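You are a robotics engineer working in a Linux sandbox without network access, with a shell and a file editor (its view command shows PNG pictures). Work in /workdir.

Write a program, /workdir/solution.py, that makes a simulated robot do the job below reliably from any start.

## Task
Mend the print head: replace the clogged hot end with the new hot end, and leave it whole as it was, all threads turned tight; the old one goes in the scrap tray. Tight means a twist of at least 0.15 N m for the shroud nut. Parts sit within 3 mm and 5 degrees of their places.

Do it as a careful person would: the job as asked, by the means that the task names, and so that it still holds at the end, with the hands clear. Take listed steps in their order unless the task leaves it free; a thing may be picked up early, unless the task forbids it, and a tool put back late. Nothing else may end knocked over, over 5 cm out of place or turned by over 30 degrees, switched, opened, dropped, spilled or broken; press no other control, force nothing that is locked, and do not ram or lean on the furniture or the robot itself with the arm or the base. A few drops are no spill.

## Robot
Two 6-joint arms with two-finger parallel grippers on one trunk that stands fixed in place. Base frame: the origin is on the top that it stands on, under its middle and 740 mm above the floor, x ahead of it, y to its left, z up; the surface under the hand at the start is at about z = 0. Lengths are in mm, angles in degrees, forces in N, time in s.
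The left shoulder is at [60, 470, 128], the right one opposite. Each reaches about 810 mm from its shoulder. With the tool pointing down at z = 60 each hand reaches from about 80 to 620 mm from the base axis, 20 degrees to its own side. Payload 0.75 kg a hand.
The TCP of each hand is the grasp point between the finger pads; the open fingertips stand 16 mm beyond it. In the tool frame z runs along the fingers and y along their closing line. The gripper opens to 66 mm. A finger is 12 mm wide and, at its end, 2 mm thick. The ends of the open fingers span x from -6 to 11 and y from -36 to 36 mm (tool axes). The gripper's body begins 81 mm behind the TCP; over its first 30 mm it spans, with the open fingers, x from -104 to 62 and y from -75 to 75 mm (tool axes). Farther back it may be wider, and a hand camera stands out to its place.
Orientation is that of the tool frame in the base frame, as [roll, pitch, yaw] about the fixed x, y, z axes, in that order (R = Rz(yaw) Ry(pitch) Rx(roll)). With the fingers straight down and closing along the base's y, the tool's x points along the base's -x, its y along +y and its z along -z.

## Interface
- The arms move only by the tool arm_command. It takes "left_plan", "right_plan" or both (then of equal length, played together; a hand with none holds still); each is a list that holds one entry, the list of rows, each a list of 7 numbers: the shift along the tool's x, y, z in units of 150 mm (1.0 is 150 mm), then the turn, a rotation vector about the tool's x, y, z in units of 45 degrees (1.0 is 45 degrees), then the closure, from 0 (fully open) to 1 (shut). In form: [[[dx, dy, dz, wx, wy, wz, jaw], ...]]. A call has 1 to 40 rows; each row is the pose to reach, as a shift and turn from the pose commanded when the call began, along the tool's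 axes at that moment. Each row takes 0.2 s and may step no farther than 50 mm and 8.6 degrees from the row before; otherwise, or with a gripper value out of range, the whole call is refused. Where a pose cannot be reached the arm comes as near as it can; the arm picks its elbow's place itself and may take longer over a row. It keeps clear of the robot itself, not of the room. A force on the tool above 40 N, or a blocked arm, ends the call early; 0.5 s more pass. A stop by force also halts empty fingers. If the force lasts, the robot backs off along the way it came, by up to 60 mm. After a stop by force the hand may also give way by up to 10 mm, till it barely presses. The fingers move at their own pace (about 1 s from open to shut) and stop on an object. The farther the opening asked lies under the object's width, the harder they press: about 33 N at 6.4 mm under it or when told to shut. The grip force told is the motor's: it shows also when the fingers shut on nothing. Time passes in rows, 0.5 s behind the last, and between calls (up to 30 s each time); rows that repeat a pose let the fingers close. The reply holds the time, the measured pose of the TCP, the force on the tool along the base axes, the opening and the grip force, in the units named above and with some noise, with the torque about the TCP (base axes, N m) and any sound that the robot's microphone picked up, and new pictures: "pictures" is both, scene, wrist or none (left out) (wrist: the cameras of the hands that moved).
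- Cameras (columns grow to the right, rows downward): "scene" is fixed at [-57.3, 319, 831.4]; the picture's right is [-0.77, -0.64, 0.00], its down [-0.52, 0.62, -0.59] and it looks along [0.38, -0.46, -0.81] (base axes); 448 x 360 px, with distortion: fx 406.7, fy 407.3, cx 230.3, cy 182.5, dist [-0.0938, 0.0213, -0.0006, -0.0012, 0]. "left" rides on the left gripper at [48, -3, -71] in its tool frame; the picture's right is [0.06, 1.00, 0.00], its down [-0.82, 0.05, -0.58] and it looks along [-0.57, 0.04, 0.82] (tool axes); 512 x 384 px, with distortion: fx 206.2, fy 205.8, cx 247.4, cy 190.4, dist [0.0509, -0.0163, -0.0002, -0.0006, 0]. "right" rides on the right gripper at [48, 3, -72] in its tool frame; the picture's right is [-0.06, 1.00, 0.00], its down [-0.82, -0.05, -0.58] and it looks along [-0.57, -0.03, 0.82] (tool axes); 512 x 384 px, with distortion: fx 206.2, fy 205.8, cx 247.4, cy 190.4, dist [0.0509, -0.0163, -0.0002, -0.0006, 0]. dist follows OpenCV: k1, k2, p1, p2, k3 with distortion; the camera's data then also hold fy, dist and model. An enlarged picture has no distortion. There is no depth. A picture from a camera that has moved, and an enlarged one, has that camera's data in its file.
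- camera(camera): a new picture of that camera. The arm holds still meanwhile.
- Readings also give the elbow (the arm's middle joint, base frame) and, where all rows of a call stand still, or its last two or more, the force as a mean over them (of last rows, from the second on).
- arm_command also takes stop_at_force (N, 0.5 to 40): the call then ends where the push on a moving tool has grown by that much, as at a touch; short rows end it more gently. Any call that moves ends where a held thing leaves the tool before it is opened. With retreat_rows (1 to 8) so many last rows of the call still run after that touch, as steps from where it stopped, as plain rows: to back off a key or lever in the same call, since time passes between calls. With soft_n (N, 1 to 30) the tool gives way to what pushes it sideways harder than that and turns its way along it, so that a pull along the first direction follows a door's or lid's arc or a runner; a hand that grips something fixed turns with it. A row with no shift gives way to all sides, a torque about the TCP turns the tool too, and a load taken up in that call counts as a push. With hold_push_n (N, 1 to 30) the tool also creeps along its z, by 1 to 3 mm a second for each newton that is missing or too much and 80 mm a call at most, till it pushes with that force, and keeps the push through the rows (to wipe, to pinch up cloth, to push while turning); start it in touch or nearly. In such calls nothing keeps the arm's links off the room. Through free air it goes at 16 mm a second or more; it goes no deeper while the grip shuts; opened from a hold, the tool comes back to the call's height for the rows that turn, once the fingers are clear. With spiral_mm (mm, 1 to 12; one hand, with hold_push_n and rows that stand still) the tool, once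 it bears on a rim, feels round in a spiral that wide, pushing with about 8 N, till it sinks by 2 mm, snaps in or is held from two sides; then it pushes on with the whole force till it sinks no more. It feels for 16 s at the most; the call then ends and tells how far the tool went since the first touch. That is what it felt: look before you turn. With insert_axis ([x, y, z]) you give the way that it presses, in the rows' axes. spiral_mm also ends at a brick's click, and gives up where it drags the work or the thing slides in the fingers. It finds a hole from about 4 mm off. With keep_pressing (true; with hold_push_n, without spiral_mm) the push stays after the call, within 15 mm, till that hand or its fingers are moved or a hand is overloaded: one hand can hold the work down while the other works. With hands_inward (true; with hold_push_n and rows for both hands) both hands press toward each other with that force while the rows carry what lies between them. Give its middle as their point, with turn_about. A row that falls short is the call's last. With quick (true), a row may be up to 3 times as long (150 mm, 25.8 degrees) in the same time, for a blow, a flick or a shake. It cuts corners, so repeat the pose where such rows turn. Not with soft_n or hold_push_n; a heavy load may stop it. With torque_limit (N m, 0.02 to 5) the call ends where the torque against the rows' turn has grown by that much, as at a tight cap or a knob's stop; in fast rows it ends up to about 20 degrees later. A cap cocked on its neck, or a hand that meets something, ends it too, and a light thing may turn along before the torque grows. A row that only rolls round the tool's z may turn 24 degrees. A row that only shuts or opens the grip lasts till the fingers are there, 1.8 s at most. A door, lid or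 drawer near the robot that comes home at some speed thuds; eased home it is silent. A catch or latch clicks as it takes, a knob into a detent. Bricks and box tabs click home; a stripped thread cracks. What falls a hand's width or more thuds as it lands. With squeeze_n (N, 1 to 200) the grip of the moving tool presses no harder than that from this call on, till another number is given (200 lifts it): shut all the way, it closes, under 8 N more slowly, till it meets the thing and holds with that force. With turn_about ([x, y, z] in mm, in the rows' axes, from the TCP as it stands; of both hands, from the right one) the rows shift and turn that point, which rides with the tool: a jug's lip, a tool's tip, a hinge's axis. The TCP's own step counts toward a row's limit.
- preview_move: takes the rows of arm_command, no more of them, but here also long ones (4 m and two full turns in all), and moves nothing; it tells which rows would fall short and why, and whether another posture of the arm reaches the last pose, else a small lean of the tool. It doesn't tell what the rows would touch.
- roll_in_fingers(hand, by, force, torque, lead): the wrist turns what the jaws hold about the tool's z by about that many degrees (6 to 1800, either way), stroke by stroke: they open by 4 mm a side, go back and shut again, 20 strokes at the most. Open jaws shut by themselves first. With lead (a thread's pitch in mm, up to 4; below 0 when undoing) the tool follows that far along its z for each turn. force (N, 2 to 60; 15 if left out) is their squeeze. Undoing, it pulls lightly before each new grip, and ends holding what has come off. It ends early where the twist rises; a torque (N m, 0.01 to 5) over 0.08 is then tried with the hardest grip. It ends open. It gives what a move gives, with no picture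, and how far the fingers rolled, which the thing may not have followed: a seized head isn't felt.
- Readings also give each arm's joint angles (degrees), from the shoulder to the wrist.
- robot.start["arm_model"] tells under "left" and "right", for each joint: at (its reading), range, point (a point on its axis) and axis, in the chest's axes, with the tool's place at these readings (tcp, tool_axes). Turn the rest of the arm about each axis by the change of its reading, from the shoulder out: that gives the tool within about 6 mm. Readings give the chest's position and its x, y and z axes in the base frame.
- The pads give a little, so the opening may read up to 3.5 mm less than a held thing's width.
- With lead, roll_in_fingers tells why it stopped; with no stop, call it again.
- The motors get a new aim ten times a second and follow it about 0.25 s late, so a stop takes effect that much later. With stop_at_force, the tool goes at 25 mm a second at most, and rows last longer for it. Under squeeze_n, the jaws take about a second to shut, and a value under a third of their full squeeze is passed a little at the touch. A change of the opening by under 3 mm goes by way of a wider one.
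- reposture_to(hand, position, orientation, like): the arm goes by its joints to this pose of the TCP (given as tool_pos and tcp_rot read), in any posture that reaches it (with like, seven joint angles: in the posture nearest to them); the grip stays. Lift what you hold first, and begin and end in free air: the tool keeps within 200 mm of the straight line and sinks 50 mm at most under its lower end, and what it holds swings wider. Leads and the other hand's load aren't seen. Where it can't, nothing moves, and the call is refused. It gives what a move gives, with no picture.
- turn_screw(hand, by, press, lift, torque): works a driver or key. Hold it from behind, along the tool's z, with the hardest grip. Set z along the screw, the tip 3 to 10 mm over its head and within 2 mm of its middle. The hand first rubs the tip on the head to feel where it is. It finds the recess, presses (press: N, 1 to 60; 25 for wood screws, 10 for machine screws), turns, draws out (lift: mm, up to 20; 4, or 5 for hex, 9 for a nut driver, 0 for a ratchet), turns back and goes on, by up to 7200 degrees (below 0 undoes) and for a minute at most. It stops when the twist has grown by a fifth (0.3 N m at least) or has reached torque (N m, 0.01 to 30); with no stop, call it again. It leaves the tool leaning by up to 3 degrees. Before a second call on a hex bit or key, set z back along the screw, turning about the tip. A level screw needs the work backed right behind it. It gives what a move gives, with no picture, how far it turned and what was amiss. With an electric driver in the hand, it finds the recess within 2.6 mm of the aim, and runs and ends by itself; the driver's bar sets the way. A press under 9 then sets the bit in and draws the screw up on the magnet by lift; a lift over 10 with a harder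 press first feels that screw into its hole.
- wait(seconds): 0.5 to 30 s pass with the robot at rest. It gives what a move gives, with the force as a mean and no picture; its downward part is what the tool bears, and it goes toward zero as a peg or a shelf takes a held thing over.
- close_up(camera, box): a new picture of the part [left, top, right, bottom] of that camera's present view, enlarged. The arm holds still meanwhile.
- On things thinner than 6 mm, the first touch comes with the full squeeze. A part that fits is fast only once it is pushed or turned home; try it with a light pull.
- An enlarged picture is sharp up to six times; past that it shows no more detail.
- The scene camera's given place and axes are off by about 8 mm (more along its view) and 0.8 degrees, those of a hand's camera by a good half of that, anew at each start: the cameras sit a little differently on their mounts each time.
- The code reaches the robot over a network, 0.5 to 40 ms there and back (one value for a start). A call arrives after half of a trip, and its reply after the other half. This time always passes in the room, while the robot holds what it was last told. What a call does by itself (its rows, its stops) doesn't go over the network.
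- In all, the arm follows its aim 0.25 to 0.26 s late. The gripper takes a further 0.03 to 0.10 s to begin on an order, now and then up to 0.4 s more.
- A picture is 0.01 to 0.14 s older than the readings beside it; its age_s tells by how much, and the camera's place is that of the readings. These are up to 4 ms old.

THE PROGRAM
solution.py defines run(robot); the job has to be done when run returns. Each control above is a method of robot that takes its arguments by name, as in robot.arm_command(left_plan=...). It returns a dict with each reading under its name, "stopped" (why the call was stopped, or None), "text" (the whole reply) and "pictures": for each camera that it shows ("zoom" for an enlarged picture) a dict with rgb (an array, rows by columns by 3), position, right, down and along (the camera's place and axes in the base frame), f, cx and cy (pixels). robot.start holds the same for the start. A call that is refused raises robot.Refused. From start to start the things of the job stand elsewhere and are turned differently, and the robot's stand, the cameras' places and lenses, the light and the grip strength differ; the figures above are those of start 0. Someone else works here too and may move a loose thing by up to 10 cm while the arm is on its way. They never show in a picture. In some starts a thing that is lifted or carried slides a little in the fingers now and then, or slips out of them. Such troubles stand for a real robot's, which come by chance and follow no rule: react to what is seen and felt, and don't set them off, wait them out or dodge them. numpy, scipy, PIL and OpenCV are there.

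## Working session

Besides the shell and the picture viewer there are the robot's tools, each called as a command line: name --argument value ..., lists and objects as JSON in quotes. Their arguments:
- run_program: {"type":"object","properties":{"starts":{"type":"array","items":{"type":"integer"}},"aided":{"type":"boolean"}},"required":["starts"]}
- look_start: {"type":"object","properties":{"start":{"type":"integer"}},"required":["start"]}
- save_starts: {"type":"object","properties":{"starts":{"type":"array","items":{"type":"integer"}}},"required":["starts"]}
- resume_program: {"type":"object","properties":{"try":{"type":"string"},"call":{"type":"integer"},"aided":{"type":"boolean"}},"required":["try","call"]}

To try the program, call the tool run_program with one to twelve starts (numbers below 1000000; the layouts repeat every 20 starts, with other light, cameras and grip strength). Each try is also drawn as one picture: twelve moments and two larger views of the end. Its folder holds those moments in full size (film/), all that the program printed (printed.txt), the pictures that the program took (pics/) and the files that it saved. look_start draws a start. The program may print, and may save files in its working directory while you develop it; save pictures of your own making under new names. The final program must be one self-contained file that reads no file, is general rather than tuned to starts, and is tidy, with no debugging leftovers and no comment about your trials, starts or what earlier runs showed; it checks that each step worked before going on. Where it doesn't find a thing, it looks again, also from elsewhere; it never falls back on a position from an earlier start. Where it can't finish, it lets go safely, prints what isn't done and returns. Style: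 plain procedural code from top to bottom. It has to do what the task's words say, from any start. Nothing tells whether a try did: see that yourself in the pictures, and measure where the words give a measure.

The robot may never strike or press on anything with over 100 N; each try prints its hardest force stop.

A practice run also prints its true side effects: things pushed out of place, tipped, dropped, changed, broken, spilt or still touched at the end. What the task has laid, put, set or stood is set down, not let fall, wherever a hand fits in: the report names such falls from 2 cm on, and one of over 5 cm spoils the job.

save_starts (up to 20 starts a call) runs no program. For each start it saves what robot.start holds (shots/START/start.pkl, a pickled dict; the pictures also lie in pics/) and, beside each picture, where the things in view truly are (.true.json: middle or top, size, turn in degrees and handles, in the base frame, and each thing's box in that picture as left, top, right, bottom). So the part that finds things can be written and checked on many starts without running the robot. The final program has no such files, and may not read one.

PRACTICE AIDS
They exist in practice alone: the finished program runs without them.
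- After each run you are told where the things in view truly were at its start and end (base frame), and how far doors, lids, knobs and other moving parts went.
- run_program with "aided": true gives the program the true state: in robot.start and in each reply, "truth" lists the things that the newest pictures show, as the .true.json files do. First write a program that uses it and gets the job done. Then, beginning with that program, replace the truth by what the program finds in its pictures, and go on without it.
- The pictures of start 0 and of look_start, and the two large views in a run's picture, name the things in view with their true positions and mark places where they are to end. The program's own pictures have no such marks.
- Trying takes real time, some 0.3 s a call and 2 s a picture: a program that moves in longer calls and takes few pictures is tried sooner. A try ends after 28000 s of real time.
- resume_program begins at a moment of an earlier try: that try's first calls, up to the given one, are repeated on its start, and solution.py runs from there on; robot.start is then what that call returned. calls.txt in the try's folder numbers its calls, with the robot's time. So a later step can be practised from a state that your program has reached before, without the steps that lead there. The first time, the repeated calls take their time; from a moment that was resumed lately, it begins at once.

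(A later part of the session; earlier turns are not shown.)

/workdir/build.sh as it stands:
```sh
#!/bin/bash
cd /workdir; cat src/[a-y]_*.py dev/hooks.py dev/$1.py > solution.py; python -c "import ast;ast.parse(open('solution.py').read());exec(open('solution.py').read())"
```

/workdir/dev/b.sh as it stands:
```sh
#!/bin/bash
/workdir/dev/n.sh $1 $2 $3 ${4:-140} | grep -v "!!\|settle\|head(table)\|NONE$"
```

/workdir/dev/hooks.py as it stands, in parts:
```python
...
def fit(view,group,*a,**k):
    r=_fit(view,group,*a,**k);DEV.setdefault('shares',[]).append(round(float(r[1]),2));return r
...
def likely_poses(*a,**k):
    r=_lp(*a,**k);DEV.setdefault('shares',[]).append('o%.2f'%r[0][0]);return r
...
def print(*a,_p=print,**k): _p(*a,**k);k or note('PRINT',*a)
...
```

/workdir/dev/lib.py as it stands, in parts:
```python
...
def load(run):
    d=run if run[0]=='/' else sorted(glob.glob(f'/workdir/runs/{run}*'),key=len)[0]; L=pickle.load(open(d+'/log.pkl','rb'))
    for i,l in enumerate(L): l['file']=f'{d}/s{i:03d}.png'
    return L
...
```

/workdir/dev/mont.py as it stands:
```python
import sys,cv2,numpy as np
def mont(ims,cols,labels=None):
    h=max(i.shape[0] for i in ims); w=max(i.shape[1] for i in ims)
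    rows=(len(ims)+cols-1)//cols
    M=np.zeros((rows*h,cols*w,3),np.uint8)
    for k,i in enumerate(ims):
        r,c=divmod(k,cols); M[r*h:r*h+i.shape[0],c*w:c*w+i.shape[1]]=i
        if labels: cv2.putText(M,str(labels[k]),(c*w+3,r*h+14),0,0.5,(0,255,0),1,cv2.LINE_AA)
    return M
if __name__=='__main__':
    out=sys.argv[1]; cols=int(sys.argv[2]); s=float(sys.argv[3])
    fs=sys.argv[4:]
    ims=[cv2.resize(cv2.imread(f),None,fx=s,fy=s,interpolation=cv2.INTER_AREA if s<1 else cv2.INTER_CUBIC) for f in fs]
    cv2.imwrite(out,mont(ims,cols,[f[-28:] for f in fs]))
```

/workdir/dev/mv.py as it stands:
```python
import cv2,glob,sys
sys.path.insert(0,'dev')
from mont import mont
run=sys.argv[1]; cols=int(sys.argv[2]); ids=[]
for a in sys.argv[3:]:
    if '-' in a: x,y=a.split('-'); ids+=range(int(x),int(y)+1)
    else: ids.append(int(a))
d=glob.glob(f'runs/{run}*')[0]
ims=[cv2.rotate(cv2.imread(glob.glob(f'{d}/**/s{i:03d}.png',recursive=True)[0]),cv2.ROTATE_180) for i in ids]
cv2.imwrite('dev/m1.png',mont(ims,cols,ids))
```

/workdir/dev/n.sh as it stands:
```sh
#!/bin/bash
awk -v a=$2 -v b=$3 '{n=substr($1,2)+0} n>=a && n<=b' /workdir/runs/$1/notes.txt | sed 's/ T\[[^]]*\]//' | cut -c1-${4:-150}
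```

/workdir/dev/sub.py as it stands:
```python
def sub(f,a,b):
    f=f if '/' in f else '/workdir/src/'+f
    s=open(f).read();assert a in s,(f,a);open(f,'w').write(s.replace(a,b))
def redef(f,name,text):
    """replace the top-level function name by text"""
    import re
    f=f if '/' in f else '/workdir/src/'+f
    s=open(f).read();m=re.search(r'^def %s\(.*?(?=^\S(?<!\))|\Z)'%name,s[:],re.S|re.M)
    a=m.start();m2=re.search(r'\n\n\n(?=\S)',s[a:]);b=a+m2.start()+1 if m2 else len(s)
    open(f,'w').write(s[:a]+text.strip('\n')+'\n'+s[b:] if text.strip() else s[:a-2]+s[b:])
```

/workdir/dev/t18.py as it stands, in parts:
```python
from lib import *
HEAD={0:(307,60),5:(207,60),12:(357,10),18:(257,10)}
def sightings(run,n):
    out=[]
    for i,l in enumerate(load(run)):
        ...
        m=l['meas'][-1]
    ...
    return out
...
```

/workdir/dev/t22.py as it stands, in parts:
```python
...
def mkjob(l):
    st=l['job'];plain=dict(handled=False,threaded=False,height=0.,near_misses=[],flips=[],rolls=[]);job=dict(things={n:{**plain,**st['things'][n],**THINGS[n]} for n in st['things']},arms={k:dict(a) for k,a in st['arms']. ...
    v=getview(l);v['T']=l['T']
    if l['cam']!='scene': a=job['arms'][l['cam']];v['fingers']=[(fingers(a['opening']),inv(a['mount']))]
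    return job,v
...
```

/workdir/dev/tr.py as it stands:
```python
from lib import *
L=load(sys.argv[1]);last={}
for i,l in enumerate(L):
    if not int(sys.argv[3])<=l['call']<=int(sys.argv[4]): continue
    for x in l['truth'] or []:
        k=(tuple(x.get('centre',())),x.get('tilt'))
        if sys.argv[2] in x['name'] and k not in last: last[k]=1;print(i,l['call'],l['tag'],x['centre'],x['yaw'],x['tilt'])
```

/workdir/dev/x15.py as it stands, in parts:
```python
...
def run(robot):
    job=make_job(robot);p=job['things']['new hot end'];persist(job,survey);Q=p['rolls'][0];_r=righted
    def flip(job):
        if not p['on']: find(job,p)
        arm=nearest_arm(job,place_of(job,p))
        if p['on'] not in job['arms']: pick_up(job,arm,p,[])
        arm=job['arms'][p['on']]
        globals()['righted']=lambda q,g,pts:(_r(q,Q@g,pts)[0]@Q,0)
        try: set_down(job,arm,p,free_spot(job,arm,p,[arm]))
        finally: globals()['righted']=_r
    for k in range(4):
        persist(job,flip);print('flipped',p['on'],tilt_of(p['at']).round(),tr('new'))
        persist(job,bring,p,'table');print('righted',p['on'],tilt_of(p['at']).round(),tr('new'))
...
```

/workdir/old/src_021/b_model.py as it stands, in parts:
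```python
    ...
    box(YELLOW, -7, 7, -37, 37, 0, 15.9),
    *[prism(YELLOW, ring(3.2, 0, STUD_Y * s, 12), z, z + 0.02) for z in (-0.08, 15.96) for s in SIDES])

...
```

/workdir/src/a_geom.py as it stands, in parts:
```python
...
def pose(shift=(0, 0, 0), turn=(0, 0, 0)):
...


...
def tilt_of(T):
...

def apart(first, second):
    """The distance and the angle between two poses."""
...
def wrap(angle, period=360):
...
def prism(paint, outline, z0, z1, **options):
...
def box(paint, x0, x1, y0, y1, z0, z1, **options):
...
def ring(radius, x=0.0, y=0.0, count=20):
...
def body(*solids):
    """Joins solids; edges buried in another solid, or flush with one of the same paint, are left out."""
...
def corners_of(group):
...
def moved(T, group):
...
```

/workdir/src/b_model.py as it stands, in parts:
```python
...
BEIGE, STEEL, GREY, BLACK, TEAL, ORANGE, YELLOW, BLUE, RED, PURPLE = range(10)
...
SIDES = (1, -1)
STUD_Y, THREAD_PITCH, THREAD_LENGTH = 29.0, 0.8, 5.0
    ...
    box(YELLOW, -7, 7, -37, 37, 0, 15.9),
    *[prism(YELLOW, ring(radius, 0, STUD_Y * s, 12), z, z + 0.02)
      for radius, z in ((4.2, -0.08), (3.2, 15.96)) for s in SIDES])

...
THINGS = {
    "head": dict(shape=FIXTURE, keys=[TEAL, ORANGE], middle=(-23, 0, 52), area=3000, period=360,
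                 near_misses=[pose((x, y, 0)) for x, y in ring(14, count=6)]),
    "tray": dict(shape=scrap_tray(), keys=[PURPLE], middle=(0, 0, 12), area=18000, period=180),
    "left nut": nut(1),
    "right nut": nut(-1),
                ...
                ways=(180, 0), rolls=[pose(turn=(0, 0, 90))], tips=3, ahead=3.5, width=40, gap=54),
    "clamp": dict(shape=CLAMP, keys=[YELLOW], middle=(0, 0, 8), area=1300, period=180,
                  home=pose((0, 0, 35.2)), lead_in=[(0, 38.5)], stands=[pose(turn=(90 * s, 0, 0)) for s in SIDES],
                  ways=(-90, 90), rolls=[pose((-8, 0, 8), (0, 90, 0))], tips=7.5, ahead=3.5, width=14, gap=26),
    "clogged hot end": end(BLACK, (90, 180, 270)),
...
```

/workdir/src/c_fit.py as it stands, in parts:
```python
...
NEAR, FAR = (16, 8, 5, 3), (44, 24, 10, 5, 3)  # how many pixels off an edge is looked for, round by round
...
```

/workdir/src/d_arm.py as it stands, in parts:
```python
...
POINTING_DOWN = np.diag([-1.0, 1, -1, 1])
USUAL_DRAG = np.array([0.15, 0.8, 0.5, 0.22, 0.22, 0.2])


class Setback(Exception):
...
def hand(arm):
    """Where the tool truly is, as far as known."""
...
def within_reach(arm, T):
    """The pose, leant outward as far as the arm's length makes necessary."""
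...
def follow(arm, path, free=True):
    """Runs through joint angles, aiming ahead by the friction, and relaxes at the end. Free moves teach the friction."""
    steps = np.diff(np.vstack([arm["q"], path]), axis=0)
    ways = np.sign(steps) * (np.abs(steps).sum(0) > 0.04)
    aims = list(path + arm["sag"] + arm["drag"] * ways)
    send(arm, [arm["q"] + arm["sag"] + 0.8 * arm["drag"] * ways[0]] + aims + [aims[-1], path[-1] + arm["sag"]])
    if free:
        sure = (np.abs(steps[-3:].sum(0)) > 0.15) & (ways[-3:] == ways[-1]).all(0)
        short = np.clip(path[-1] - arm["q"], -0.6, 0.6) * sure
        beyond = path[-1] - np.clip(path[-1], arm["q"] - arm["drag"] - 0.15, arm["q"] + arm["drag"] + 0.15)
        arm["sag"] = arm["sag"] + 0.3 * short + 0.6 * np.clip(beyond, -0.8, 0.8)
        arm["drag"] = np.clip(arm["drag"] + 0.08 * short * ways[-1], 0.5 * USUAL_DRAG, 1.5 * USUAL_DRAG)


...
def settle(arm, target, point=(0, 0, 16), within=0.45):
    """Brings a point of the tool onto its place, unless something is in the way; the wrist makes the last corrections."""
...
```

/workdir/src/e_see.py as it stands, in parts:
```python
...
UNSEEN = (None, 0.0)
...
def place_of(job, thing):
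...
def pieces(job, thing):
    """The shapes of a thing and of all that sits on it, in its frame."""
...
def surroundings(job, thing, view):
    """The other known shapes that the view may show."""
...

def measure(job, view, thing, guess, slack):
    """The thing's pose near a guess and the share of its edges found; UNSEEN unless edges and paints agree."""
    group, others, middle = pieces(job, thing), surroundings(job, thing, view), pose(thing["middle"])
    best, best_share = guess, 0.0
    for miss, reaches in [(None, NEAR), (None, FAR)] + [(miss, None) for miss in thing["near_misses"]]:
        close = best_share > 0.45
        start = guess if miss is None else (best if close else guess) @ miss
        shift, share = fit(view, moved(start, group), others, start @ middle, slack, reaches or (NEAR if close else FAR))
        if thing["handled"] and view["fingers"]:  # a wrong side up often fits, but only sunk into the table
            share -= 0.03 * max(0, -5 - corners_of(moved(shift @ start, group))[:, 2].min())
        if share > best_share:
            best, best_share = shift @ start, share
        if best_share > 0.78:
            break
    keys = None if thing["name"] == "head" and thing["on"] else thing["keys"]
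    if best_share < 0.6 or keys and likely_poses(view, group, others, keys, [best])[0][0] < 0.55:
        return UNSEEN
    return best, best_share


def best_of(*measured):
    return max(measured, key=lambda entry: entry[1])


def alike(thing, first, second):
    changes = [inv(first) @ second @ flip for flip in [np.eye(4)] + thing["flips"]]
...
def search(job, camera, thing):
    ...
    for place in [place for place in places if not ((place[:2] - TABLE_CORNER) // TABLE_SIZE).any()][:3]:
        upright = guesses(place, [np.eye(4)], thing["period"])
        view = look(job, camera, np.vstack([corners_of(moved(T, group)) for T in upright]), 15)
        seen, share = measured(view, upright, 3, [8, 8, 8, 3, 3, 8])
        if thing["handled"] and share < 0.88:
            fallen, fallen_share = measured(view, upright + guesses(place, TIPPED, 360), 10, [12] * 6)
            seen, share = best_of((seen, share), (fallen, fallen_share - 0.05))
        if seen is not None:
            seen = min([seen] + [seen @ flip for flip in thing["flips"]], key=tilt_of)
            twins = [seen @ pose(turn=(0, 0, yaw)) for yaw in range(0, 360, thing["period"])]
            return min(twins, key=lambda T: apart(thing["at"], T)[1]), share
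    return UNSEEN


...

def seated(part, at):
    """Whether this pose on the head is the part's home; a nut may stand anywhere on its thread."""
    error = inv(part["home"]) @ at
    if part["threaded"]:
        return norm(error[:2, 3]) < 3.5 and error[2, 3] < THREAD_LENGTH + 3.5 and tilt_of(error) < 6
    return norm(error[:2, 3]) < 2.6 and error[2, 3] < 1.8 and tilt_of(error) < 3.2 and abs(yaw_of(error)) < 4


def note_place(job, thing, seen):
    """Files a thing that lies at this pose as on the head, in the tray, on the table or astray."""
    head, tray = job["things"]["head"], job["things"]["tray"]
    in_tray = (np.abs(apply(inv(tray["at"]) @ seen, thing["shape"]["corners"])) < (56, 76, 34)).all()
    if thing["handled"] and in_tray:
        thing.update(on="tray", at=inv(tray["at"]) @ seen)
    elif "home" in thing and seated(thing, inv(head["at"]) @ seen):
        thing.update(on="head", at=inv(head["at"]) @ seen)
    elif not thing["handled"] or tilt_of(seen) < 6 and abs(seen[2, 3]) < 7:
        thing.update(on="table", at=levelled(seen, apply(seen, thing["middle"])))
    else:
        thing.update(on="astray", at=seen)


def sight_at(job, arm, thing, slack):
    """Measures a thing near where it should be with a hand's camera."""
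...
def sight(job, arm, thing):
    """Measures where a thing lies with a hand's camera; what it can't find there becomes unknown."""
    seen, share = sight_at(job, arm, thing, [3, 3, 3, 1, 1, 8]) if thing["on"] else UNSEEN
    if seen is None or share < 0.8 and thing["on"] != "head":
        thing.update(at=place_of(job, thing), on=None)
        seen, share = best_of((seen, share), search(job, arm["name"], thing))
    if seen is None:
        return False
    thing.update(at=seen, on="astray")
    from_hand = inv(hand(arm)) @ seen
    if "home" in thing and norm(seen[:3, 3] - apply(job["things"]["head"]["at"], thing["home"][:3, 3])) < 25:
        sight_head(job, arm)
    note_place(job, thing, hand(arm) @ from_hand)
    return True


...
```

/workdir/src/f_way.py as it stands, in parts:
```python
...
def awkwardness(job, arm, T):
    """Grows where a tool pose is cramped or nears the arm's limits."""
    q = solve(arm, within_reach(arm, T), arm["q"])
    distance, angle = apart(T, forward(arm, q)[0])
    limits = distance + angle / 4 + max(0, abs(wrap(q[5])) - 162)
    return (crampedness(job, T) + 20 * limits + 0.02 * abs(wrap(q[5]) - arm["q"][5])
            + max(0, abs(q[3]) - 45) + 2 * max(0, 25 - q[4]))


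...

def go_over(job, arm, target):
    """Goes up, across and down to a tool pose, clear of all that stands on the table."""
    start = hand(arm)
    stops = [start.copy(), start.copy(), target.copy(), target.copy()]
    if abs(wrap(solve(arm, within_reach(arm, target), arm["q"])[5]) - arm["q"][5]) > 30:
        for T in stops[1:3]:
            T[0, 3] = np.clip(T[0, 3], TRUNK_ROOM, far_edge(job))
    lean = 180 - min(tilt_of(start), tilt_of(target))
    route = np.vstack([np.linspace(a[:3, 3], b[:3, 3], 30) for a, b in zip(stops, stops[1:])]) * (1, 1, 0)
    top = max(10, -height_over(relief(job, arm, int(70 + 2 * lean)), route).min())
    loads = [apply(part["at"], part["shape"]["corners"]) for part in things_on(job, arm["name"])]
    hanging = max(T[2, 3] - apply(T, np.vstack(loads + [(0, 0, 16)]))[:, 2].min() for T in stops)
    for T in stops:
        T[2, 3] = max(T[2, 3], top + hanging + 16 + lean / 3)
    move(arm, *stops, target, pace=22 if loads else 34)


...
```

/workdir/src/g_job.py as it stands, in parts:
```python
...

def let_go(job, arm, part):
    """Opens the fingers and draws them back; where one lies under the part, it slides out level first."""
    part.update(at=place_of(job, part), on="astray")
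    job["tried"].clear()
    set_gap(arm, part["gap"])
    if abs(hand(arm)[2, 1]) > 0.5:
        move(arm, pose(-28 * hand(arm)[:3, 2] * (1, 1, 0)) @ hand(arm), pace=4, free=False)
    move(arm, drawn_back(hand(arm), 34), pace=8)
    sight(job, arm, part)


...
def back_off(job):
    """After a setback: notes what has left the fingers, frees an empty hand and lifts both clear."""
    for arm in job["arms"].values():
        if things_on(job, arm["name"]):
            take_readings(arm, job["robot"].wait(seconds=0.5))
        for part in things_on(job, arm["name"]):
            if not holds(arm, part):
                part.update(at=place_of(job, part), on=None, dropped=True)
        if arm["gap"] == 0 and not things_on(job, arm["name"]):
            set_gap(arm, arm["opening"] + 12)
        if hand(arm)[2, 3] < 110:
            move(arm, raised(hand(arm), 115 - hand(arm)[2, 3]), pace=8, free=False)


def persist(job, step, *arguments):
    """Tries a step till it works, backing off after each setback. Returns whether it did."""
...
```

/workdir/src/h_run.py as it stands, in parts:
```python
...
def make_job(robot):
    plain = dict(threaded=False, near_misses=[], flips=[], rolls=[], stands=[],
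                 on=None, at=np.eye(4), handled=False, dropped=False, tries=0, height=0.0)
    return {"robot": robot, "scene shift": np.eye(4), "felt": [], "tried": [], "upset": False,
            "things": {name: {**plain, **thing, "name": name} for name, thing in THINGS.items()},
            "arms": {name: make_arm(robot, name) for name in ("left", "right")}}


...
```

```bash
cd /workdir; dev/b.sh 028_start3 56 64 150 | grep -v "None)"; dev/b.sh 028_start3 76 84 150 | grep -v "None)";  dev/b.sh 028_start3 98 106 150 | grep -v "None)"; cd dev; python tr.py 028_start3 new 50 110
```

```text
[56 112s] move l [347.2 107.   34.8] [   0.1    0.3 -110.8] err [-0.4  0.5 -1.7] F[0.3, -0.7, -1.0] op 21.2 ff 24.0
[56 112s] pick_up === left new hot end on left [ 2.4  0.1 25.1] [-180.    -0.    -0.2]
[57 118s] move l [181.5 208.   53.5] [-48.5  31.3 -60.1] err [ 0.8 -1.9  0.1] 
[58 118s] measure #32 new hot end(left) 0.95 o0.87 -> [0.2 0.2 0.5] [ 0.3  0.3 -0.1]
[59 120s] move l [179.8 210.5  34.3] [-48.1  31.7 -60.8] err [-0.6  0.9 -1.8] F[-2.2, 1.3, -1.6] op 21.2 ff 23.7
[60 122s] move l [181.9 209.2  22.8] [-48.4  31.6 -60.4] err [ 1.4 -0.3  3.8] F[1.2, 1.1, 6.9] op 21.2 ff 24.4
[62 126s] move l [202.5 216.7  25.1] [-48.9  31.8 -60.9] err [ 0.6 -0.9  0.8] F[2.2, -0.8, -0.1] op 32.8 ff 0.0
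[63 128s] move l [229.6 228.2  45.8] [-49.   31.4 -61.2] err [1.5 0.2 1.3] 
[76 156s] move l [178.2 208.2  36.7] [ -5.6  -7.7 -65.6] err [-0.1 -0.7  0.8] F[0.0, -1.1, -0.3] op 21.2 ff 24.0
[76 156s] pick_up === left new hot end on left [ 3.1 10.8 12.7] [89.5  7.  -7.1]
[77 163s] move l [191.1 204.3  53.8] [ 50.8 -35.6 -64.4] err [ 0.7  2.6 -0.8] 
[78 163s] measure #38 new hot end(left) 0.84 o0.86 -> [-0.1 -0.  -0.3] [-0.   0.   0.2]
[79 166s] move l [191.5 201.2  36.7] [ 50.9 -35.5 -64.3] err [ 1.2 -0.4 -0.6] F[-0.3, -1.4, -0.8] op 21.2 ff 24.1
[80 168s] move l [192.4 201.3  26.7] [ 51.  -35.7 -64.5] err [ 2.1 -0.4  6.4] F[-0.7, 6.9, 13.2] op 21.2 ff 23.4
[82 171s] move l [172.2 193.7  27.7] [ 51.6 -35.9 -64. ] err [2.4 0.5 1. ] F[-0.9, -0.7, -0.7] op 33.2 ff 0.0
[83 174s] move l [146.7 185.3  45. ] [ 52.1 -36.1 -63.8] err [ 1.9  1.5 -0.1] 
[98 211s] move l [210.2 216.5  37.2] [-15.2 -24.  -61.8] err [ 0.4 -0.8  2. ] F[0.2, 0.2, 0.1] op 21.2 ff 24.3
[98 211s] pick_up === left new hot end on left [ 3.3 10.8 12.3] [ 88.3  21.  -21. ]
[99 217s] move l [218.4 182.2  55.8] [ -4.  -26.5 -17.5] err [0.8 1.2 2.4] 
[100 217s] measure #47 new hot end(left) 0.91 o0.95 -> [-0.2 -0.4 -0.2] [-0.1 -0.1  0.1]
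[101 219s] move l [217.5 179.5  34.6] [ -4.2 -26.5 -17.5] err [ 0.1 -1.4 -1.3] F[-0.2, -0.2, -1.8] op 21.2 ff 23.9
[102 221s] move l [219.3 178.1  23. ] [ -4.7 -27.1 -18.1] err [ 1.9 -2.8  4. ] F[-2.6, 1.3, 10.9] op 21.2 ff 23.8
[104 224s] move l [204.2 181.2  52.5] [ -5.1 -27.  -17.5] err [ 0.3 -1.7  0.9] 
[105 224s] measure #48 new hot end(astray) 0.95 o0.94 -> [-0.  -0.3  0.1] [-0.   0.1 -1. ]
[105 224s] set_down === left new hot end on astray [225.5 187.4  11.2] [ -18.8 -116.8  117.3]
[105 224s] STEP True
[105 224s] PRINT flipped astray 90.0 [([232.0, 174.0, 11.0], 151.0, 90)]
[105 224s] CHECKPOINT bring new hot end table
[106 228s] move l [213.8 179.4  80.2] [ -1.7  -8.5 -18.7] err [-1.  -0.3 -1. ] 
30 51 sight_at [354.0, 105.0, 11.0] -20.0 0
32 58 sight_at [178.0, 201.0, 45.0] 25.0 55
33 64 sight_at [185.0, 204.0, 11.0] 103.0 90
38 78 sight_at [207.0, 206.0, 46.0] 30.0 31
39 84 sight_at [219.0, 210.0, 11.0] 117.0 90
47 100 sight_at [230.0, 179.0, 43.0] 29.0 90
48 105 sight_at [232.0, 174.0, 11.0] 151.0 90
```

```bash
cd /workdir/dev; python - <<'E'
from sub import *
redef('e_see.py','measure','''
def measure(job, view, thing, guess, slack):
    """The thing's pose near a guess and the share of its edges found; UNSEEN unless edges and paints agree."""
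    group, others = pieces(job, thing), surroundings(job, thing, view)

    def fitted(start, reaches, doubt=0.0):
        shift, share = fit(view, moved(start, group), others, start @ pose(thing["middle"]), slack, reaches)
        if thing["handled"] and view["fingers"]:  # the wrong side up often fits too, but only sunk into the table
            doubt += 0.03 * max(0, -5 - corners_of(moved(shift @ start, group))[:, 2].min())
        return shift @ start, share - doubt

    best, share = guess, 0.0
    for miss, reaches in [(None, NEAR), (None, FAR)] + [(miss, None) for miss in thing["near_misses"]]:
        close = share > 0.45
        start = guess if miss is None else (best if close else guess) @ miss
        best, share = best_of((best, share), fitted(start, reaches or (NEAR if close else FAR)))
        if share > 0.78:
            break
    if thing["fallen"] and share > 0.55 and thing["on"] not in job["arms"]:
        best, share = best_of((best, share), *[fitted(best @ roll, NEAR[2:], 0.02) for roll in thing["rolls"]])
    keys = None if thing["name"] == "head" and thing["on"] else thing["keys"]
    if share < 0.6 or keys and likely_poses(view, group, others, keys, [best])[0][0] < 0.55:
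        return UNSEEN
    return min([best] + [best @ flip for flip in thing["flips"]], key=tilt_of), share
''')
sub('e_see.py','''            seen = min([seen] + [seen @ flip for flip in thing["flips"]], key=tilt_of)
''','')
sub('h_run.py','handled=False, dropped=False','handled=False, fallen=False, dropped=False')
sub('g_job.py','on=None, dropped=True)','on=None, fallen=True, dropped=True)')
sub('e_see.py','''        thing.update(on="astray", at=seen)


def sight_at''','''        thing.update(on="astray", at=seen, fallen=True)


def sight_at''')
sub('b_model.py','''period=180,
                  home=pose((0, 0, 35.2))''','''period=180,
                  flips=[pose((0, 0, 15.9), (0, 180, 0))],
                  home=pose((0, 0, 35.2))''')
E
grep -n "height in (13" -A2 ../src/g_job.py
```

```text
116:    for height in (13, -4):
117-        move(arm, raised(spot, height) @ inv(part["at"]), pace=4, free=False)
118-        if place_of(job, part)[2, 3] - spot[2, 3] > max(height, 2) + 5:
```

```bash
cd /workdir/dev; cat > t49.py <<'E'
from t22 import *
for d in sorted(glob.glob('/workdir/runs/02[1-7]_*')):
    if not os.path.exists(d+'/log.pkl'): continue
    r=[]
    for i,l in enumerate(load(d)):
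        ms=[m for m in l.get('meas',[]) if m['name']=='clamp']
        t=[t for t in l['truth'] or [] if t['name']=='neck clamp']
        if ms and t and t[0]['tilt']>120: r.append((i,t[0]['tilt']))
    if r: print(d,r)
E
python t49.py
```

```text
/workdir/runs/021_start19 [(83, 145)]
/workdir/runs/022_start0 [(113, 149), (125, 148), (131, 148), (137, 145), (149, 148), (170, 148)]
/workdir/runs/022_start5 [(114, 138), (115, 145), (116, 145), (117, 144), (118, 145), (119, 145), (120, 145), (121, 145), (122, 145), (123, 145), (124, 145), (125, 145), (126, 145), (127, 145), (128, 145), (129, 145), (130, 145), (131, 145), (132, 145), (133, 145), (134, 145), (135, 145), (136, 145), (137, 145), (138, 145), (139, 145), (140, 145), (141, 145), (142, 145), (143, 145)]
/workdir/runs/025_start0 [(106, 175), (112, 179), (114, 178), (116, 180)]
/workdir/runs/025_start9 [(110, 176), (116, 179), (118, 179), (120, 180)]
/workdir/runs/027_start6 [(127, 180), (128, 180), (129, 180), (130, 180), (131, 179), (133, 178), (135, 180)]
```

```bash
cd /workdir; grep "measure.*clamp(table)\|measure.*clamp(head)" runs/027_start6/notes.txt | head -4 | cut -c1-80; python dev/mv.py 027_start6 3 $(grep "measure.*clamp(head)" runs/027_start6/notes.txt | sed -n 2p | awk '{print substr($4,2)}') 130 135
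```

```text
[180 393s] measure #57 clamp(head) 0.93 o0.94 -> [ 0.5 -0.1 -0.6] [ 0.2  0.2 -0.
[183 395s] measure #59 clamp(head) 0.94 o0.93 -> [-0.3 -0.1  0.1] [-0.1  0.1  0.
[201 424s] measure #65 clamp(table) 0.96 o0.91 -> [0.2 0.5 0.3] [0.4 0.2 0.1]
[384 815s] measure #124 clamp(table) 0.93 o0.95 -> [-0.6 -1.3 -1. ] [ 0.4  0.  -
```

View /workdir/dev/m1.png

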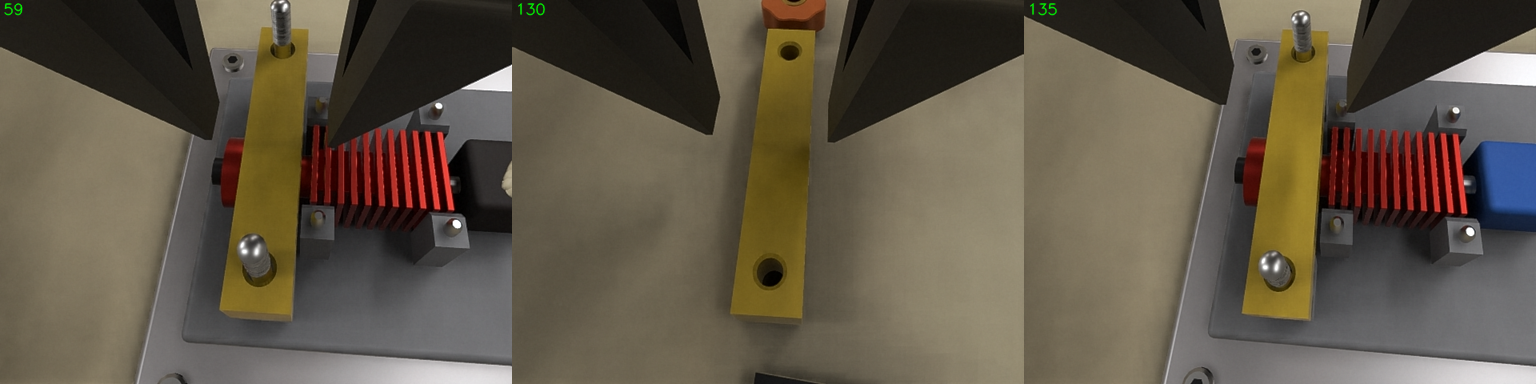

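```bash
cd /workdir/dev; cat > t50.py <<'E'
from t22 import *
R=[];rs=(2.8,3.2,3.5,3.8,4.2)
S=[body(box(YELLOW, -7, 7, -37, 37, 0, 15.9),*[prism(YELLOW, ring(r, 0, STUD_Y * s, 12), z, z + 0.02) for z in (-0.08,15.96) for s in SIDES]) for r in rs]
Q=THINGS['clamp']['rolls'][0]
for d in sorted(glob.glob('/workdir/runs/02[57]_*')):
    for i,l in enumerate(load(d)):
        ms=[m for m in l.get('meas',[]) if m['name']=='clamp' and m['seen'] is not None]
        t=[t for t in l['truth'] or [] if t['name']=='neck clamp']
        if len(ms)!=1 or not t or l['cam']=='scene': continue
        T=ms[0]['seen']
        if abs(abs(wrap(tilt_of(T),180))-abs(wrap(t[0]['tilt'],180)))>10: continue
        job,v=mkjob(l);p=job['things']['clamp']
        R.append([abs(wrap(t[0]['tilt'],180))]+[fit(v,[(s,T)],surroundings(job,p,v),T,[3,3,3,2,2,4],(5,3))[1] for s in S]+[fit(v,[(s,T@Q)],surroundings(job,p,v),T@Q,[3,3,3,2,2,4],(5,3))[1] for s in S])
R=np.array(R)
for m in (R[:,0]<30,R[:,0]>=30): print(m.sum(),R[m,1:].mean(0).round(3),R[m,1:6].min(0),(R[m,1:6]-R[m,6:]).min(0))
E
python t50.py
```

```text
137 [0.94 0.94 0.94 0.93 0.88 0.76 0.76 0.77 0.76 0.76] [0.62 0.63 0.64 0.63 0.59] [-0.1  -0.06 -0.05 -0.07 -0.12]
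53 [0.93 0.94 0.94 0.93 0.92 0.6  0.6  0.6  0.6  0.6 ] [0.67 0.68 0.68 0.66 0.65] [-0.14 -0.12 -0.12 -0.11 -0.13]
```

```bash
cd /workdir/dev; python - <<'E'
from sub import *
sub('b_model.py','''    *[prism(YELLOW, ring(radius, 0, STUD_Y * s, 12), z, z + 0.02)
      for radius, z in ((4.2, -0.08), (3.2, 15.96)) for s in SIDES])''','''    *[prism(YELLOW, ring(3.2, 0, STUD_Y * s, 12), z, z + 0.02) for z in (-0.08, 15.96) for s in SIDES])''')
sub('g_job.py','''    for height in (13, -4):
''','''    for height in (13, 0 if finger_below(arm) else -4):
''')
sub('g_job.py','if abs(hand(arm)[2, 1]) > 0.5:','if finger_below(arm):')
sub('g_job.py','''def let_go(''','''def finger_below(arm):
    return abs(hand(arm)[2, 1]) > 0.5


def let_go(''')
sub('/workdir/dev/x15.py',"persist(job,survey);","persist(job,survey);p['fallen']=True;")
sub('/workdir/dev/t22.py',"plain=dict(","plain=dict(fallen=False,stands=[],")
E
cd ..; ./build.sh x15
```

```text
(no output)
```

run_program --starts '[0,3,13]' --aided true

```text
start 0: the program ran to its end; ended at 1121 s after 470 calls; force stops 0; side effects: none; picture: runs/029_start0/film.png
truly, at the start (base frame, mm): new hot end middle [399.0, -24.0, 11.0], turned 178.0 degrees; neck clamp middle [307.0, 60.0, 43.0], turned -90.0 degrees; cooling fan middle [279.0, 60.0, 46.0], turned -90.0 degrees; fan shroud middle [282.0, 60.0, 46.0], turned -90.0 degrees; shroud nut middle [307.0, 89.0, 62.0], turned -90.0 degrees; shroud nut middle [307.0, 31.0, 62.0], turned -90.0 degrees; clogged hot end middle [275.0, 60.0, 29.0], turned -90.0 degrees; scrap top [252.0, -220.0, 4.0], turned -117.0 degrees; scrap tray middle [252.0, -220.0, 12.0], turned -117.0 degrees; leaflet middle [566.0, 5.0, 133.0], turned -94.0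 degrees
truly, at the end (base frame, mm): new hot end middle [180.0, 278.0, 11.0], turned -152.0 degrees; neck clamp middle [307.0, 60.0, 43.0], turned -90.0 degrees; cooling fan middle [279.0, 60.0, 46.0], turned -90.0 degrees; fan shroud middle [282.0, 60.0, 46.0], turned -90.0 degrees; shroud nut middle [307.0, 89.0, 62.0], turned -90.0 degrees; shroud nut middle [307.0, 31.0, 62.0], turned -90.0 degrees; clogged hot end middle [275.0, 60.0, 29.0], turned -90.0 degrees; scrap top [252.0, -220.0, 4.0], turned -117.0 degrees; scrap tray middle [252.0, -220.0, 12.0], turned -117.0 degrees
flipped astray 89.0 [([195.0, -70.0, 11.0], -148.0, 90)]
Setback: the new hot end has slipped.
Setback: the new hot end has slipped.
Setback: the new hot end has slipped.
righted table 0.0 [([273.0, 147.0, 11.0], -5.0, 90)]
Setback: the new hot end lies elsewhere now.
Setback: the new hot end has slipped.
Setback: the new hot end has slipped.
Setback: the new hot end has slipped.
flipped astray 90.0 [([200.0, 177.0, 11.0], 29.0, 90)]
Setback: the new hot end lies elsewhere now.
Setback: the new hot end has slipped.
Setback: the new hot end lies elsewhere now.
Setback: the new hot end lies elsewhere now.
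righted table 0.0 [([203.0, 192.0, 11.0], 32.0, 0)]
flipped astray 90.0 [([235.0, 209.0, 11.0], 112.0, 90)]
Setback: the new hot end lies elsewhere now.
Setback: the new hot end lies elsewhere now.
Setback: the new hot end lies elsewhere now.
Setback: the new hot end lies elsewhere now.
Setback: the new hot end lies elsewhere now.
Setback: the new hot end lies elsewhere now.
Setback: the left arm fell short.
Setback: the new hot end lies elsewhere now.
Setback: the new hot end lies elsewhere now.
Setback: the new hot end lies elsewhere now.
Setback: the new hot end lies elsewhere now.
Setback: the new hot end lies elsewhere now.
Setback: the new hot end lies elsewhere now.
Setback: the new hot end lies elsewhere now.
Setback: the new hot end lies elsewhere now.
Setback: the new hot end lies elsewhere now.
Setback: the new hot end lies elsewhere now.
Setback: the new hot end lies elsewhere now.
Setback: the new hot end lies elsewhere now.
Setback: the new hot end lies elsewhere now.
righted astray 90.0 [([235.0, 209.0, 11.0], 112.0, 90)]
Setback: the new hot end lies elsewhere now.
Setback: the new hot end lies elsewhere now.
Setback: the left arm fell short.
flipped astray 89.0 [([295.0, 195.0, 11.0], 114.0, 90)]
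Setback: the new hot end lies elsewhere now.
Setback: the new hot end lies elsewhere now.
Setback: the left arm fell short.
Setback: the left arm fell short.
Setback: the new hot end has slipped.
Setback: something lies under the new hot end.
Setback: something lies under the new hot end.
Setback: something lies under the new hot end.
Setback: the new hot end has slipped.
Setback: the new hot end has slipped.
righted table 0.0 [([180.0, 278.0, 11.0], -152.0, 0)]

start 3: the program ran to its end; ended at 812 s after 366 calls; force stops 0; side effects: none; picture: runs/029_start3/film.png
truly, at the start (base frame, mm): new hot end middle [354.0, 105.0, 11.0], turned -20.0 degrees; neck clamp middle [257.0, 60.0, 43.0], turned -90.0 degrees; cooling fan middle [229.0, 60.0, 46.0], turned -90.0 degrees; fan shroud middle [232.0, 60.0, 46.0], turned -90.0 degrees; shroud nut middle [257.0, 89.0, 62.0], turned -90.0 degrees; shroud nut middle [257.0, 31.0, 62.0], turned -90.0 degrees; clogged hot end middle [225.0, 60.0, 29.0], turned -90.0 degrees; scrap top [263.0, -162.0, 4.0], turned 163.0 degrees; leaflet middle [516.0, -8.0, 133.0], turned -89.0 degrees; scrap tray middle [263.0, -162.0, 12.0], turned 163.0 degrees
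truly, at the end (base frame, mm): new hot end middle [153.0, 192.0, 11.0], turned -153.0 degrees; neck clamp middle [257.0, 60.0, 43.0], turned -90.0 degrees; cooling fan middle [229.0, 60.0, 46.0], turned -90.0 degrees; fan shroud middle [232.0, 60.0, 46.0], turned -90.0 degrees; shroud nut middle [257.0, 89.0, 62.0], turned -90.0 degrees; shroud nut middle [257.0, 31.0, 62.0], turned -90.0 degrees; clogged hot end middle [225.0, 60.0, 29.0], turned -90.0 degrees; scrap top [263.0, -162.0, 4.0], turned 163.0 degrees; scrap tray middle [263.0, -162.0, 12.0], turned 163.0 degrees; leaflet middle [516.0, -8.0, 133.0], turned -89.0 degrees
flipped astray 90.0 [([109.0, 134.0, 11.0], -99.0, 90)]
Setback: the left arm fell short.
Setback: the left arm fell short.
Setback: the new hot end has slipped.
Setback: the new hot end lies elsewhere now.
Setback: the new hot end lies elsewhere now.
Setback: the new hot end lies elsewhere now.
Setback: the new hot end has slipped.
Setback: the new hot end lies elsewhere now.
Setback: the new hot end lies elsewhere now.
Setback: the new hot end lies elsewhere now.
Setback: the new hot end lies elsewhere now.
Setback: the new hot end lies elsewhere now.
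righted table 0.0 [([175.0, 194.0, 11.0], -143.0, 0)]
flipped astray 89.0 [([191.0, 200.0, 11.0], 134.0, 90)]
Setback: the new hot end has slipped.
righted table 0.0 [([229.0, 175.0, 11.0], 77.0, 0)]
flipped astray 89.0 [([173.0, 199.0, 11.0], -48.0, 90)]
Setback: the new hot end has slipped.
righted table 0.0 [([121.0, 158.0, 11.0], 163.0, 180)]
flipped astray 89.0 [([186.0, 202.0, 11.0], -52.0, 90)]
Setback: the new hot end has slipped.
righted table 0.0 [([153.0, 192.0, 11.0], -153.0, 180)]

start 13: the program ran to its end; ended at 392 s after 204 calls; force stops 0; side effects: none; picture: runs/029_start13/film.png
truly, at the start (base frame, mm): new hot end middle [332.0, -68.0, 11.0], turned -119.0 degrees; neck clamp middle [257.0, 60.0, 43.0], turned -90.0 degrees; cooling fan middle [229.0, 60.0, 46.0], turned -90.0 degrees; fan shroud middle [232.0, 60.0, 46.0], turned -90.0 degrees; shroud nut middle [257.0, 89.0, 62.0], turned -90.0 degrees; shroud nut middle [257.0, 31.0, 62.0], turned -90.0 degrees; clogged hot end middle [225.0, 60.0, 29.0], turned -90.0 degrees; scrap top [307.0, -206.0, 4.0], turned -79.0 degrees; scrap tray middle [307.0, -206.0, 12.0], turned -79.0 degrees; leaflet middle [512.0, 46.0, 133.0], turned -91.0 degrees
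truly, at the end (base frame, mm): new hot end middle [160.0, -45.0, 11.0], turned 68.0 degrees; neck clamp middle [257.0, 60.0, 43.0], turned -90.0 degrees; cooling fan middle [229.0, 60.0, 46.0], turned -90.0 degrees; fan shroud middle [232.0, 60.0, 46.0], turned -90.0 degrees; shroud nut middle [257.0, 89.0, 62.0], turned -90.0 degrees; shroud nut middle [257.0, 31.0, 62.0], turned -90.0 degrees; clogged hot end middle [225.0, 60.0, 29.0], turned -90.0 degrees; scrap top [307.0, -206.0, 4.0], turned -79.0 degrees; scrap tray middle [307.0, -206.0, 12.0], turned -79.0 degrees; leaflet middle [512.0, 46.0, 133.0], turned -91.0 degrees
flipped astray 90.0 [([193.0, -89.0, 11.0], -83.0, 90)]
righted table 0.0 [([163.0, -41.0, 11.0], 65.0, 180)]
flipped astray 90.0 [([191.0, -89.0, 11.0], 122.0, 90)]
Setback: the new hot end has slipped.
righted table 0.0 [([125.0, -42.0, 11.0], -70.0, 180)]
flipped astray 90.0 [([169.0, -107.0, 11.0], -59.0, 90)]
Setback: the new hot end has slipped.
righted table 0.0 [([107.0, -50.0, 11.0], -23.0, 0)]
flipped astray 89.0 [([136.0, -124.0, 11.0], 100.0, 90)]
Setback: the new hot end has slipped.
righted table 0.0 [([160.0, -45.0, 11.0], 68.0, 180)]
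```

```bash
cd /workdir/dev; python - <<'E'
from sub import *
sub('e_see.py','''    return min([best] + [best @ flip for flip in thing["flips"]], key=tilt_of), share
''','''    return best, share
''')
sub('e_see.py','''            twins = [seen @ pose(turn=(0, 0, yaw)) for yaw in range(0, 360, thing["period"])]
            return min(twins, key=lambda T: apart(thing["at"], T)[1]), share
''','''            return seen, share
''')
sub('e_see.py','''def seated(''','''def plainest(thing, seen, former):
    """Of the poses that come to the same, the most upright one; of equally upright ones, the least changed."""
    twins = [seen @ flip @ pose(turn=(0, 0, yaw))
             for flip in [np.eye(4)] + thing["flips"] for yaw in range(0, 360, thing["period"])]
    return min(twins, key=lambda T: tilt_of(T) + 0.2 * apart(former, T)[1])


def seated(''')
sub('e_see.py','''    thing.update(at=seen, on="astray")
    from_hand''','''    seen = plainest(thing, seen, place_of(job, thing))
    thing.update(at=seen, on="astray")
    from_hand''')
E
cd ..; ./build.sh x15; dev/b.sh 029_start0 120 150 150 | grep "measure\|===\|PRINT" | tail -12;  grep -h "SOUND" runs/029*/notes.txt | cut -c50-170; grep -B8 "PRINT.*lies under" runs/029_start0/notes.txt | grep -v '!!' | head -9 | cut -c1-150
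```

```text
[129 330s] measure #49 new hot end(left) 0.88 o0.85 -> [ 0.2 -0.1 -0.1] [-179.9    0.3   -0.2]
[129 330s] PRINT Setback: the new hot end has slipped.
[133 338s] measure #50 new hot end(left) 0.88 o0.85 -> [ 0. -0. -0.] [180.   0.  -0.]
[133 338s] PRINT Setback: the new hot end has slipped.
[137 346s] measure #51 new hot end(left) 0.88 o0.93 -> [-0.   0.1 -0. ] [179.7  -0.1  -0. ]
[137 346s] PRINT Setback: the new hot end has slipped.
[141 354s] measure #52 new hot end(left) 0.88 o0.94 -> [ 0. -0. -0.] [-0.  0.  0.]
[146 363s] measure #53 new hot end(astray) 0.93 0.77 o0.93 -> [ 0.2 -0.  -0.3] [0.4 0.2 0.2]
[146 363s] set_down === left new hot end on astray [198.6 187.1  11. ] [86.2 30.4 30.8]
[146 363s] PRINT flipped astray 90.0 [([200.0, 177.0, 11.0], 29.0, 90)]
[148 366s] measure #54 new hot end(astray) 0.94 0.78 o0.95 -> [-0.1  0.3 -0.3] [-179.8    0.3   -0. ]
[148 366s] PRINT Setback: the new hot end lies elsewhere now.
: row 12 (row 12: the arm can't take that pose from this posture; short by 6.0 mm and 1.0 degrees)
arm can: row 5 (row 5: joint 4 at its end (1 is at the shoulder); short by 5.0 mm and 3.0 degrees)
m can: row 23 (row 23: joint 6 at its end (1 is at the shoulder); short by 5.0 mm and 3.0 degrees)
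arm can: row 4 (row 4: joint 6 at its end (1 is at the shoulder); short by 7.0 mm and 5.0 degrees)
 row 31 (row 31: the arm can't take that pose from this posture; short by 9.0 mm and 4.0 degrees)
 can: row 12 (row 12: joint 6 at its end (1 is at the shoulder); short by 1.0 mm and 6.0 degrees)
[416 1000s] measure #129 new hot end(left) 0.9 o0.82 -> [-0.9 -0.2  2.5] [179.3  -0.5  -0.2]
[416 1000s] PRINT Setback: the new hot end has slipped.
[418 1004s] move l [139.8  94.4 135.4] [-69.1 -27.5  66.7] err [ -2.3 -20.3  20.4] F[0.0, -0.9, -2.1] T[0.07, -0.06, 0.09] op 21.0 ff 32.9
[419 1010s] move l [258.2 177.8  76.8] [-49.8 -55.  101. ] err [ 14.  -18.   16.2] 
[420 1010s] measure #130 new hot end(left) 0.88 o0.77 -> [ 0.7 -3.2 -0.2] [0.9 0.1 2.4]
[421 1014s] move l [252.  175.4  57.8] [-50.3 -53.5  98.8] err [  9.2 -18.2  12.9] F[-0.7, -0.3, -0.9] T[0.02, 0.06, 0.08] op 21.0 ff 32.7
[421 1014s] PRINT Setback: something lies under the new hot end.
[423 1018s] move l [261.4 160.  131. ] [-61.4 -51.5  98.2] err [  9.3 -15.4  16. ] F[0.3, 1.2, -1.9] T[-0.06, 0.05, -0.11] op 21.0 ff 32.9
[424 1024s] move l [165.  158.8  80.3] [-52.  -50.1  95. ] err [ 12.  -20.3  17.3] 
```

```bash
cd /workdir; dev/b.sh 029_start0 396 440 150 | grep "move\|SOUND" | cut -c1-140; cd dev; python - <<'E'
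from t22 import *
for l in load('029_start0'):
    if 396<l['call']<440: a=l['job']['arms']['left'];print(l['call'],a['q'],a['sag'],l['state']['left_joint angles'])
print(a['limits'].T)
E
```

```text
[397 964s] move l [277.9 229.  115.1] [-30.   16.5 121.5] err [2.6 0.8 0.1] F[-0.6, 1.0, 0.7] op 66.0 ff 0.1
[398 967s] move l [275.5 223.5  88.1] [-30.7  16.7 120.7] err [ 1.2 -3.6  5. ] 
[400 969s] move l [279.1 214.4  57.3] [-29.3  17.1 120.4] err [-2.5 -2.1 -0.6] 
[402 972s] move l [288.6 193.4  23.1] [-29.5  17.6 120.2] err [-3.9 -7.1  1.9] 
[403 974s] move l [288.9 197.1  21.6] [-28.9  17.5 120.7] err [-3.5 -3.4  0.5] 
[404 975s] move l [291.2 197.8  22. ] [-29.5  17.  120.9] err [-1.2 -2.7  0.8] 
[405 976s] move l [288.5 198.1  21. ] [-28.6  16.9 120.6] err [-3.9 -2.3 -0.1] 
[406 978s] move l [290.6 196.6  22.4] [-29.7  17.1 120.6] err [-1.9 -3.9  1.2] 
[407 979s] move l [290.8 199.6  21.2] [-29.   16.5 120.8] err [-1.7 -0.9  0. ] 
[410 983s] move l [291.8 198.3  34.7] [-29.5  15.8 121.1] err [ 1.2 -0.1  0.9] F[-0.5, 0.9, -1.6] op 21.0 ff 33.0
[411 991s] SOUND ach, approached as far as the arm can: row 23 (row 23: joint 6 at its end (1 is at the shoulder); short by 5.0 mm and 3.0 d
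[413 994s] SOUND reach, approached as far as the arm can: row 4 (row 4: joint 6 at its end (1 is at the shoulder); short by 7.0 mm and 5.0 d
[415 1000s] move l [142.1 114.7  81.5] [-59.8 -32.5  67.3] err [ -1.4 -27.1  23.1] 
[418 1004s] move l [139.8  94.4 135.4] [-69.1 -27.5  66.7] err [ -2.3 -20.3  20.4] F[0.0, -0.9, -2.1] op 21.0 ff 32.9
[419 1010s] move l [258.2 177.8  76.8] [-49.8 -55.  101. ] err [ 14.  -18.   16.2] 
[421 1014s] move l [252.  175.4  57.8] [-50.3 -53.5  98.8] err [  9.2 -18.2  12.9] F[-0.7, -0.3, -0.9] op 21.0 ff 32.7
[423 1018s] move l [261.4 160.  131. ] [-61.4 -51.5  98.2] err [  9.3 -15.4  16. ] F[0.3, 1.2, -1.9] op 21.0 ff 32.9
[424 1024s] move l [165.  158.8  80.3] [-52.  -50.1  95. ] err [ 12.  -20.3  17.3] 
[426 1028s] move l [162.4 160.4  60.6] [-50.6 -50.   94.1] err [  9.5 -18.7  14.5] F[1.0, 0.8, -1.0] op 21.0 ff 33.3
[428 1032s] move l [171.5 144.1 132.3] [-61.4 -47.2  94.3] err [  9.1 -16.2  17.3] F[0.8, 2.1, -0.9] op 21.0 ff 32.8
[429 1037s] move l [116.9 115.8  81.8] [-53.  -47.8  90.6] err [  9.  -18.9  18.6] 
[431 1040s] move l [115.4 117.3  60.5] [-51.4 -47.7  89.9] err [  7.5 -17.4  14.3] F[0.2, 0.9, -0.9] op 21.0 ff 32.4
[433 1044s] move l [122.3 101.3 131.5] [-61.2 -45.   90.5] err [  6.9 -16.   16.5] F[-0.5, -0.9, -0.7] op 21.0 ff 32.6
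[435 1056s] move l [242.4 293.7  46.4] [-49.4  30.  -34.2] err [-27.8  18.9 -16.6] 
[440 1068s] move l [230.3 313.1 101.4] [-41.8  36.2 -31.5] err [-12.6  20.2 -13.6] F[-1.1, 1.6, -0.1] op 12.0 ff 0.0
399 [  44.85  -14.05  138.68 -168.03  -26.24  -20.49] [-0.54 -1.09  0.54 -5.56  1.67  4.02] [44.9, -14.1, 0.0, 138.7, -168.1, -26.2, -20.3]
401 [  45.13   -7.5   139.18 -163.45  -20.47  -25.39] [-0.53 -1.13  0.5  -6.22  1.66  4.68] [45.1, -7.5, 0.0, 139.2, -163.2, -20.4, -25.7]
416 [ 105.31   10.93  132.54  -78.66   66.16 -122.59] [ -1.1   -0.87   0.71 -10.18   1.68   8.64] [105.3, 10.9, 0.0, 132.6, -78.7, 66.1, -122.5]
420 [  84.86   17.4   122.72  -64.16   77.83 -122.1 ] [-1.14 -0.88  0.69 -9.52  1.61  7.98] [84.9, 17.3, 0.0, 122.8, -64.2, 77.8, -122.1]
425 [ 101.25   16.97  122.03  -57.49   83.08 -120.06] [-1.14 -0.8   0.74 -8.86  1.48  7.32] [101.3, 17.0, 0.0, 122.0, -57.5, 83.1, -120.0]
430 [ 107.56   22.3   112.23  -55.77   86.62 -123.84] [-1.15 -0.69  0.81 -8.2   1.2   6.66] [107.6, 22.2, 0.0, 112.3, -55.7, 86.6, -123.8]
436 [ 11.67  16.33 127.91  42.7   83.16 -50.55] [-1.63 -1.27  0.15 -7.54  0.65  6.  ] [11.7, 16.4, 0.0, 127.9, 42.8, 83.1, -50.6]
437 [ 11.67  16.33 127.91  42.7   83.16 -50.55] [-1.63 -1.27  0.15 -7.54  0.65  6.  ] [11.7, 16.4, 0.0, 127.9, 42.8, 83.1, -50.6]
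[[-175. -104.    2. -175. -105. -175.]
 [ 175.   70.  178.  175.  126.  175.]]
```

```bash
cd /workdir/dev; python - <<'E'
from t22 import *
for pat in ('020','027','025'):
  S=np.array([a['sag'] for d in glob.glob(f'/workdir/runs/{pat}_*') for l in load(d) if 'job' in l for a in l['job']['arms'].values()])
  print(S.min(0),S.max(0))
E
```

```text
[-0.45 -0.83 -0.51 -0.35 -1.09 -1.89] [0.54 0.2  0.65 0.84 0.46 0.56]
[-0.48 -0.96 -0.76 -1.07 -0.54 -2.71] [0.59 1.13 0.85 1.44 0.73 1.13]
[-0.6  -0.61 -0.55 -1.06 -0.6  -1.14] [0.54 0.18 0.48 1.04 0.79 1.1 ]
```

```bash
cd /workdir/dev; python - <<'E'
from sub import *
sub('d_arm.py','''        arm["sag"] = arm["sag"] + 0.3 * short + 0.6 * np.clip(beyond, -0.8, 0.8)
''','''        arm["sag"] = np.clip(arm["sag"] + 0.3 * short + 0.6 * np.clip(beyond, -0.8, 0.8), -MOST_SAG, MOST_SAG)
''')
sub('d_arm.py','''USUAL_DRAG = np.array([0.15, 0.8, 0.5, 0.22, 0.22, 0.2])
''','''USUAL_DRAG = np.array([0.15, 0.8, 0.5, 0.22, 0.22, 0.2])
MOST_SAG = np.array([2, 2, 2, 2.5, 2.5, 4])
''')
sub('f_way.py','''    go_over(job, arm, target)


def confirmed''','''    go_over(job, arm, target)
    settle(arm, within_reach(arm, target), within=6)


def confirmed''')
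sub('f_way.py','''    limits = distance + angle / 4 + max(0, abs(wrap(q[5])) - 162)
''','''    limits = distance + angle / 4 + max(0, abs(wrap(q[5])) - 162) + max(0, 12 - q[4])
''')
E
cd ..; ./build.sh x15
```

```text
(no output)
```

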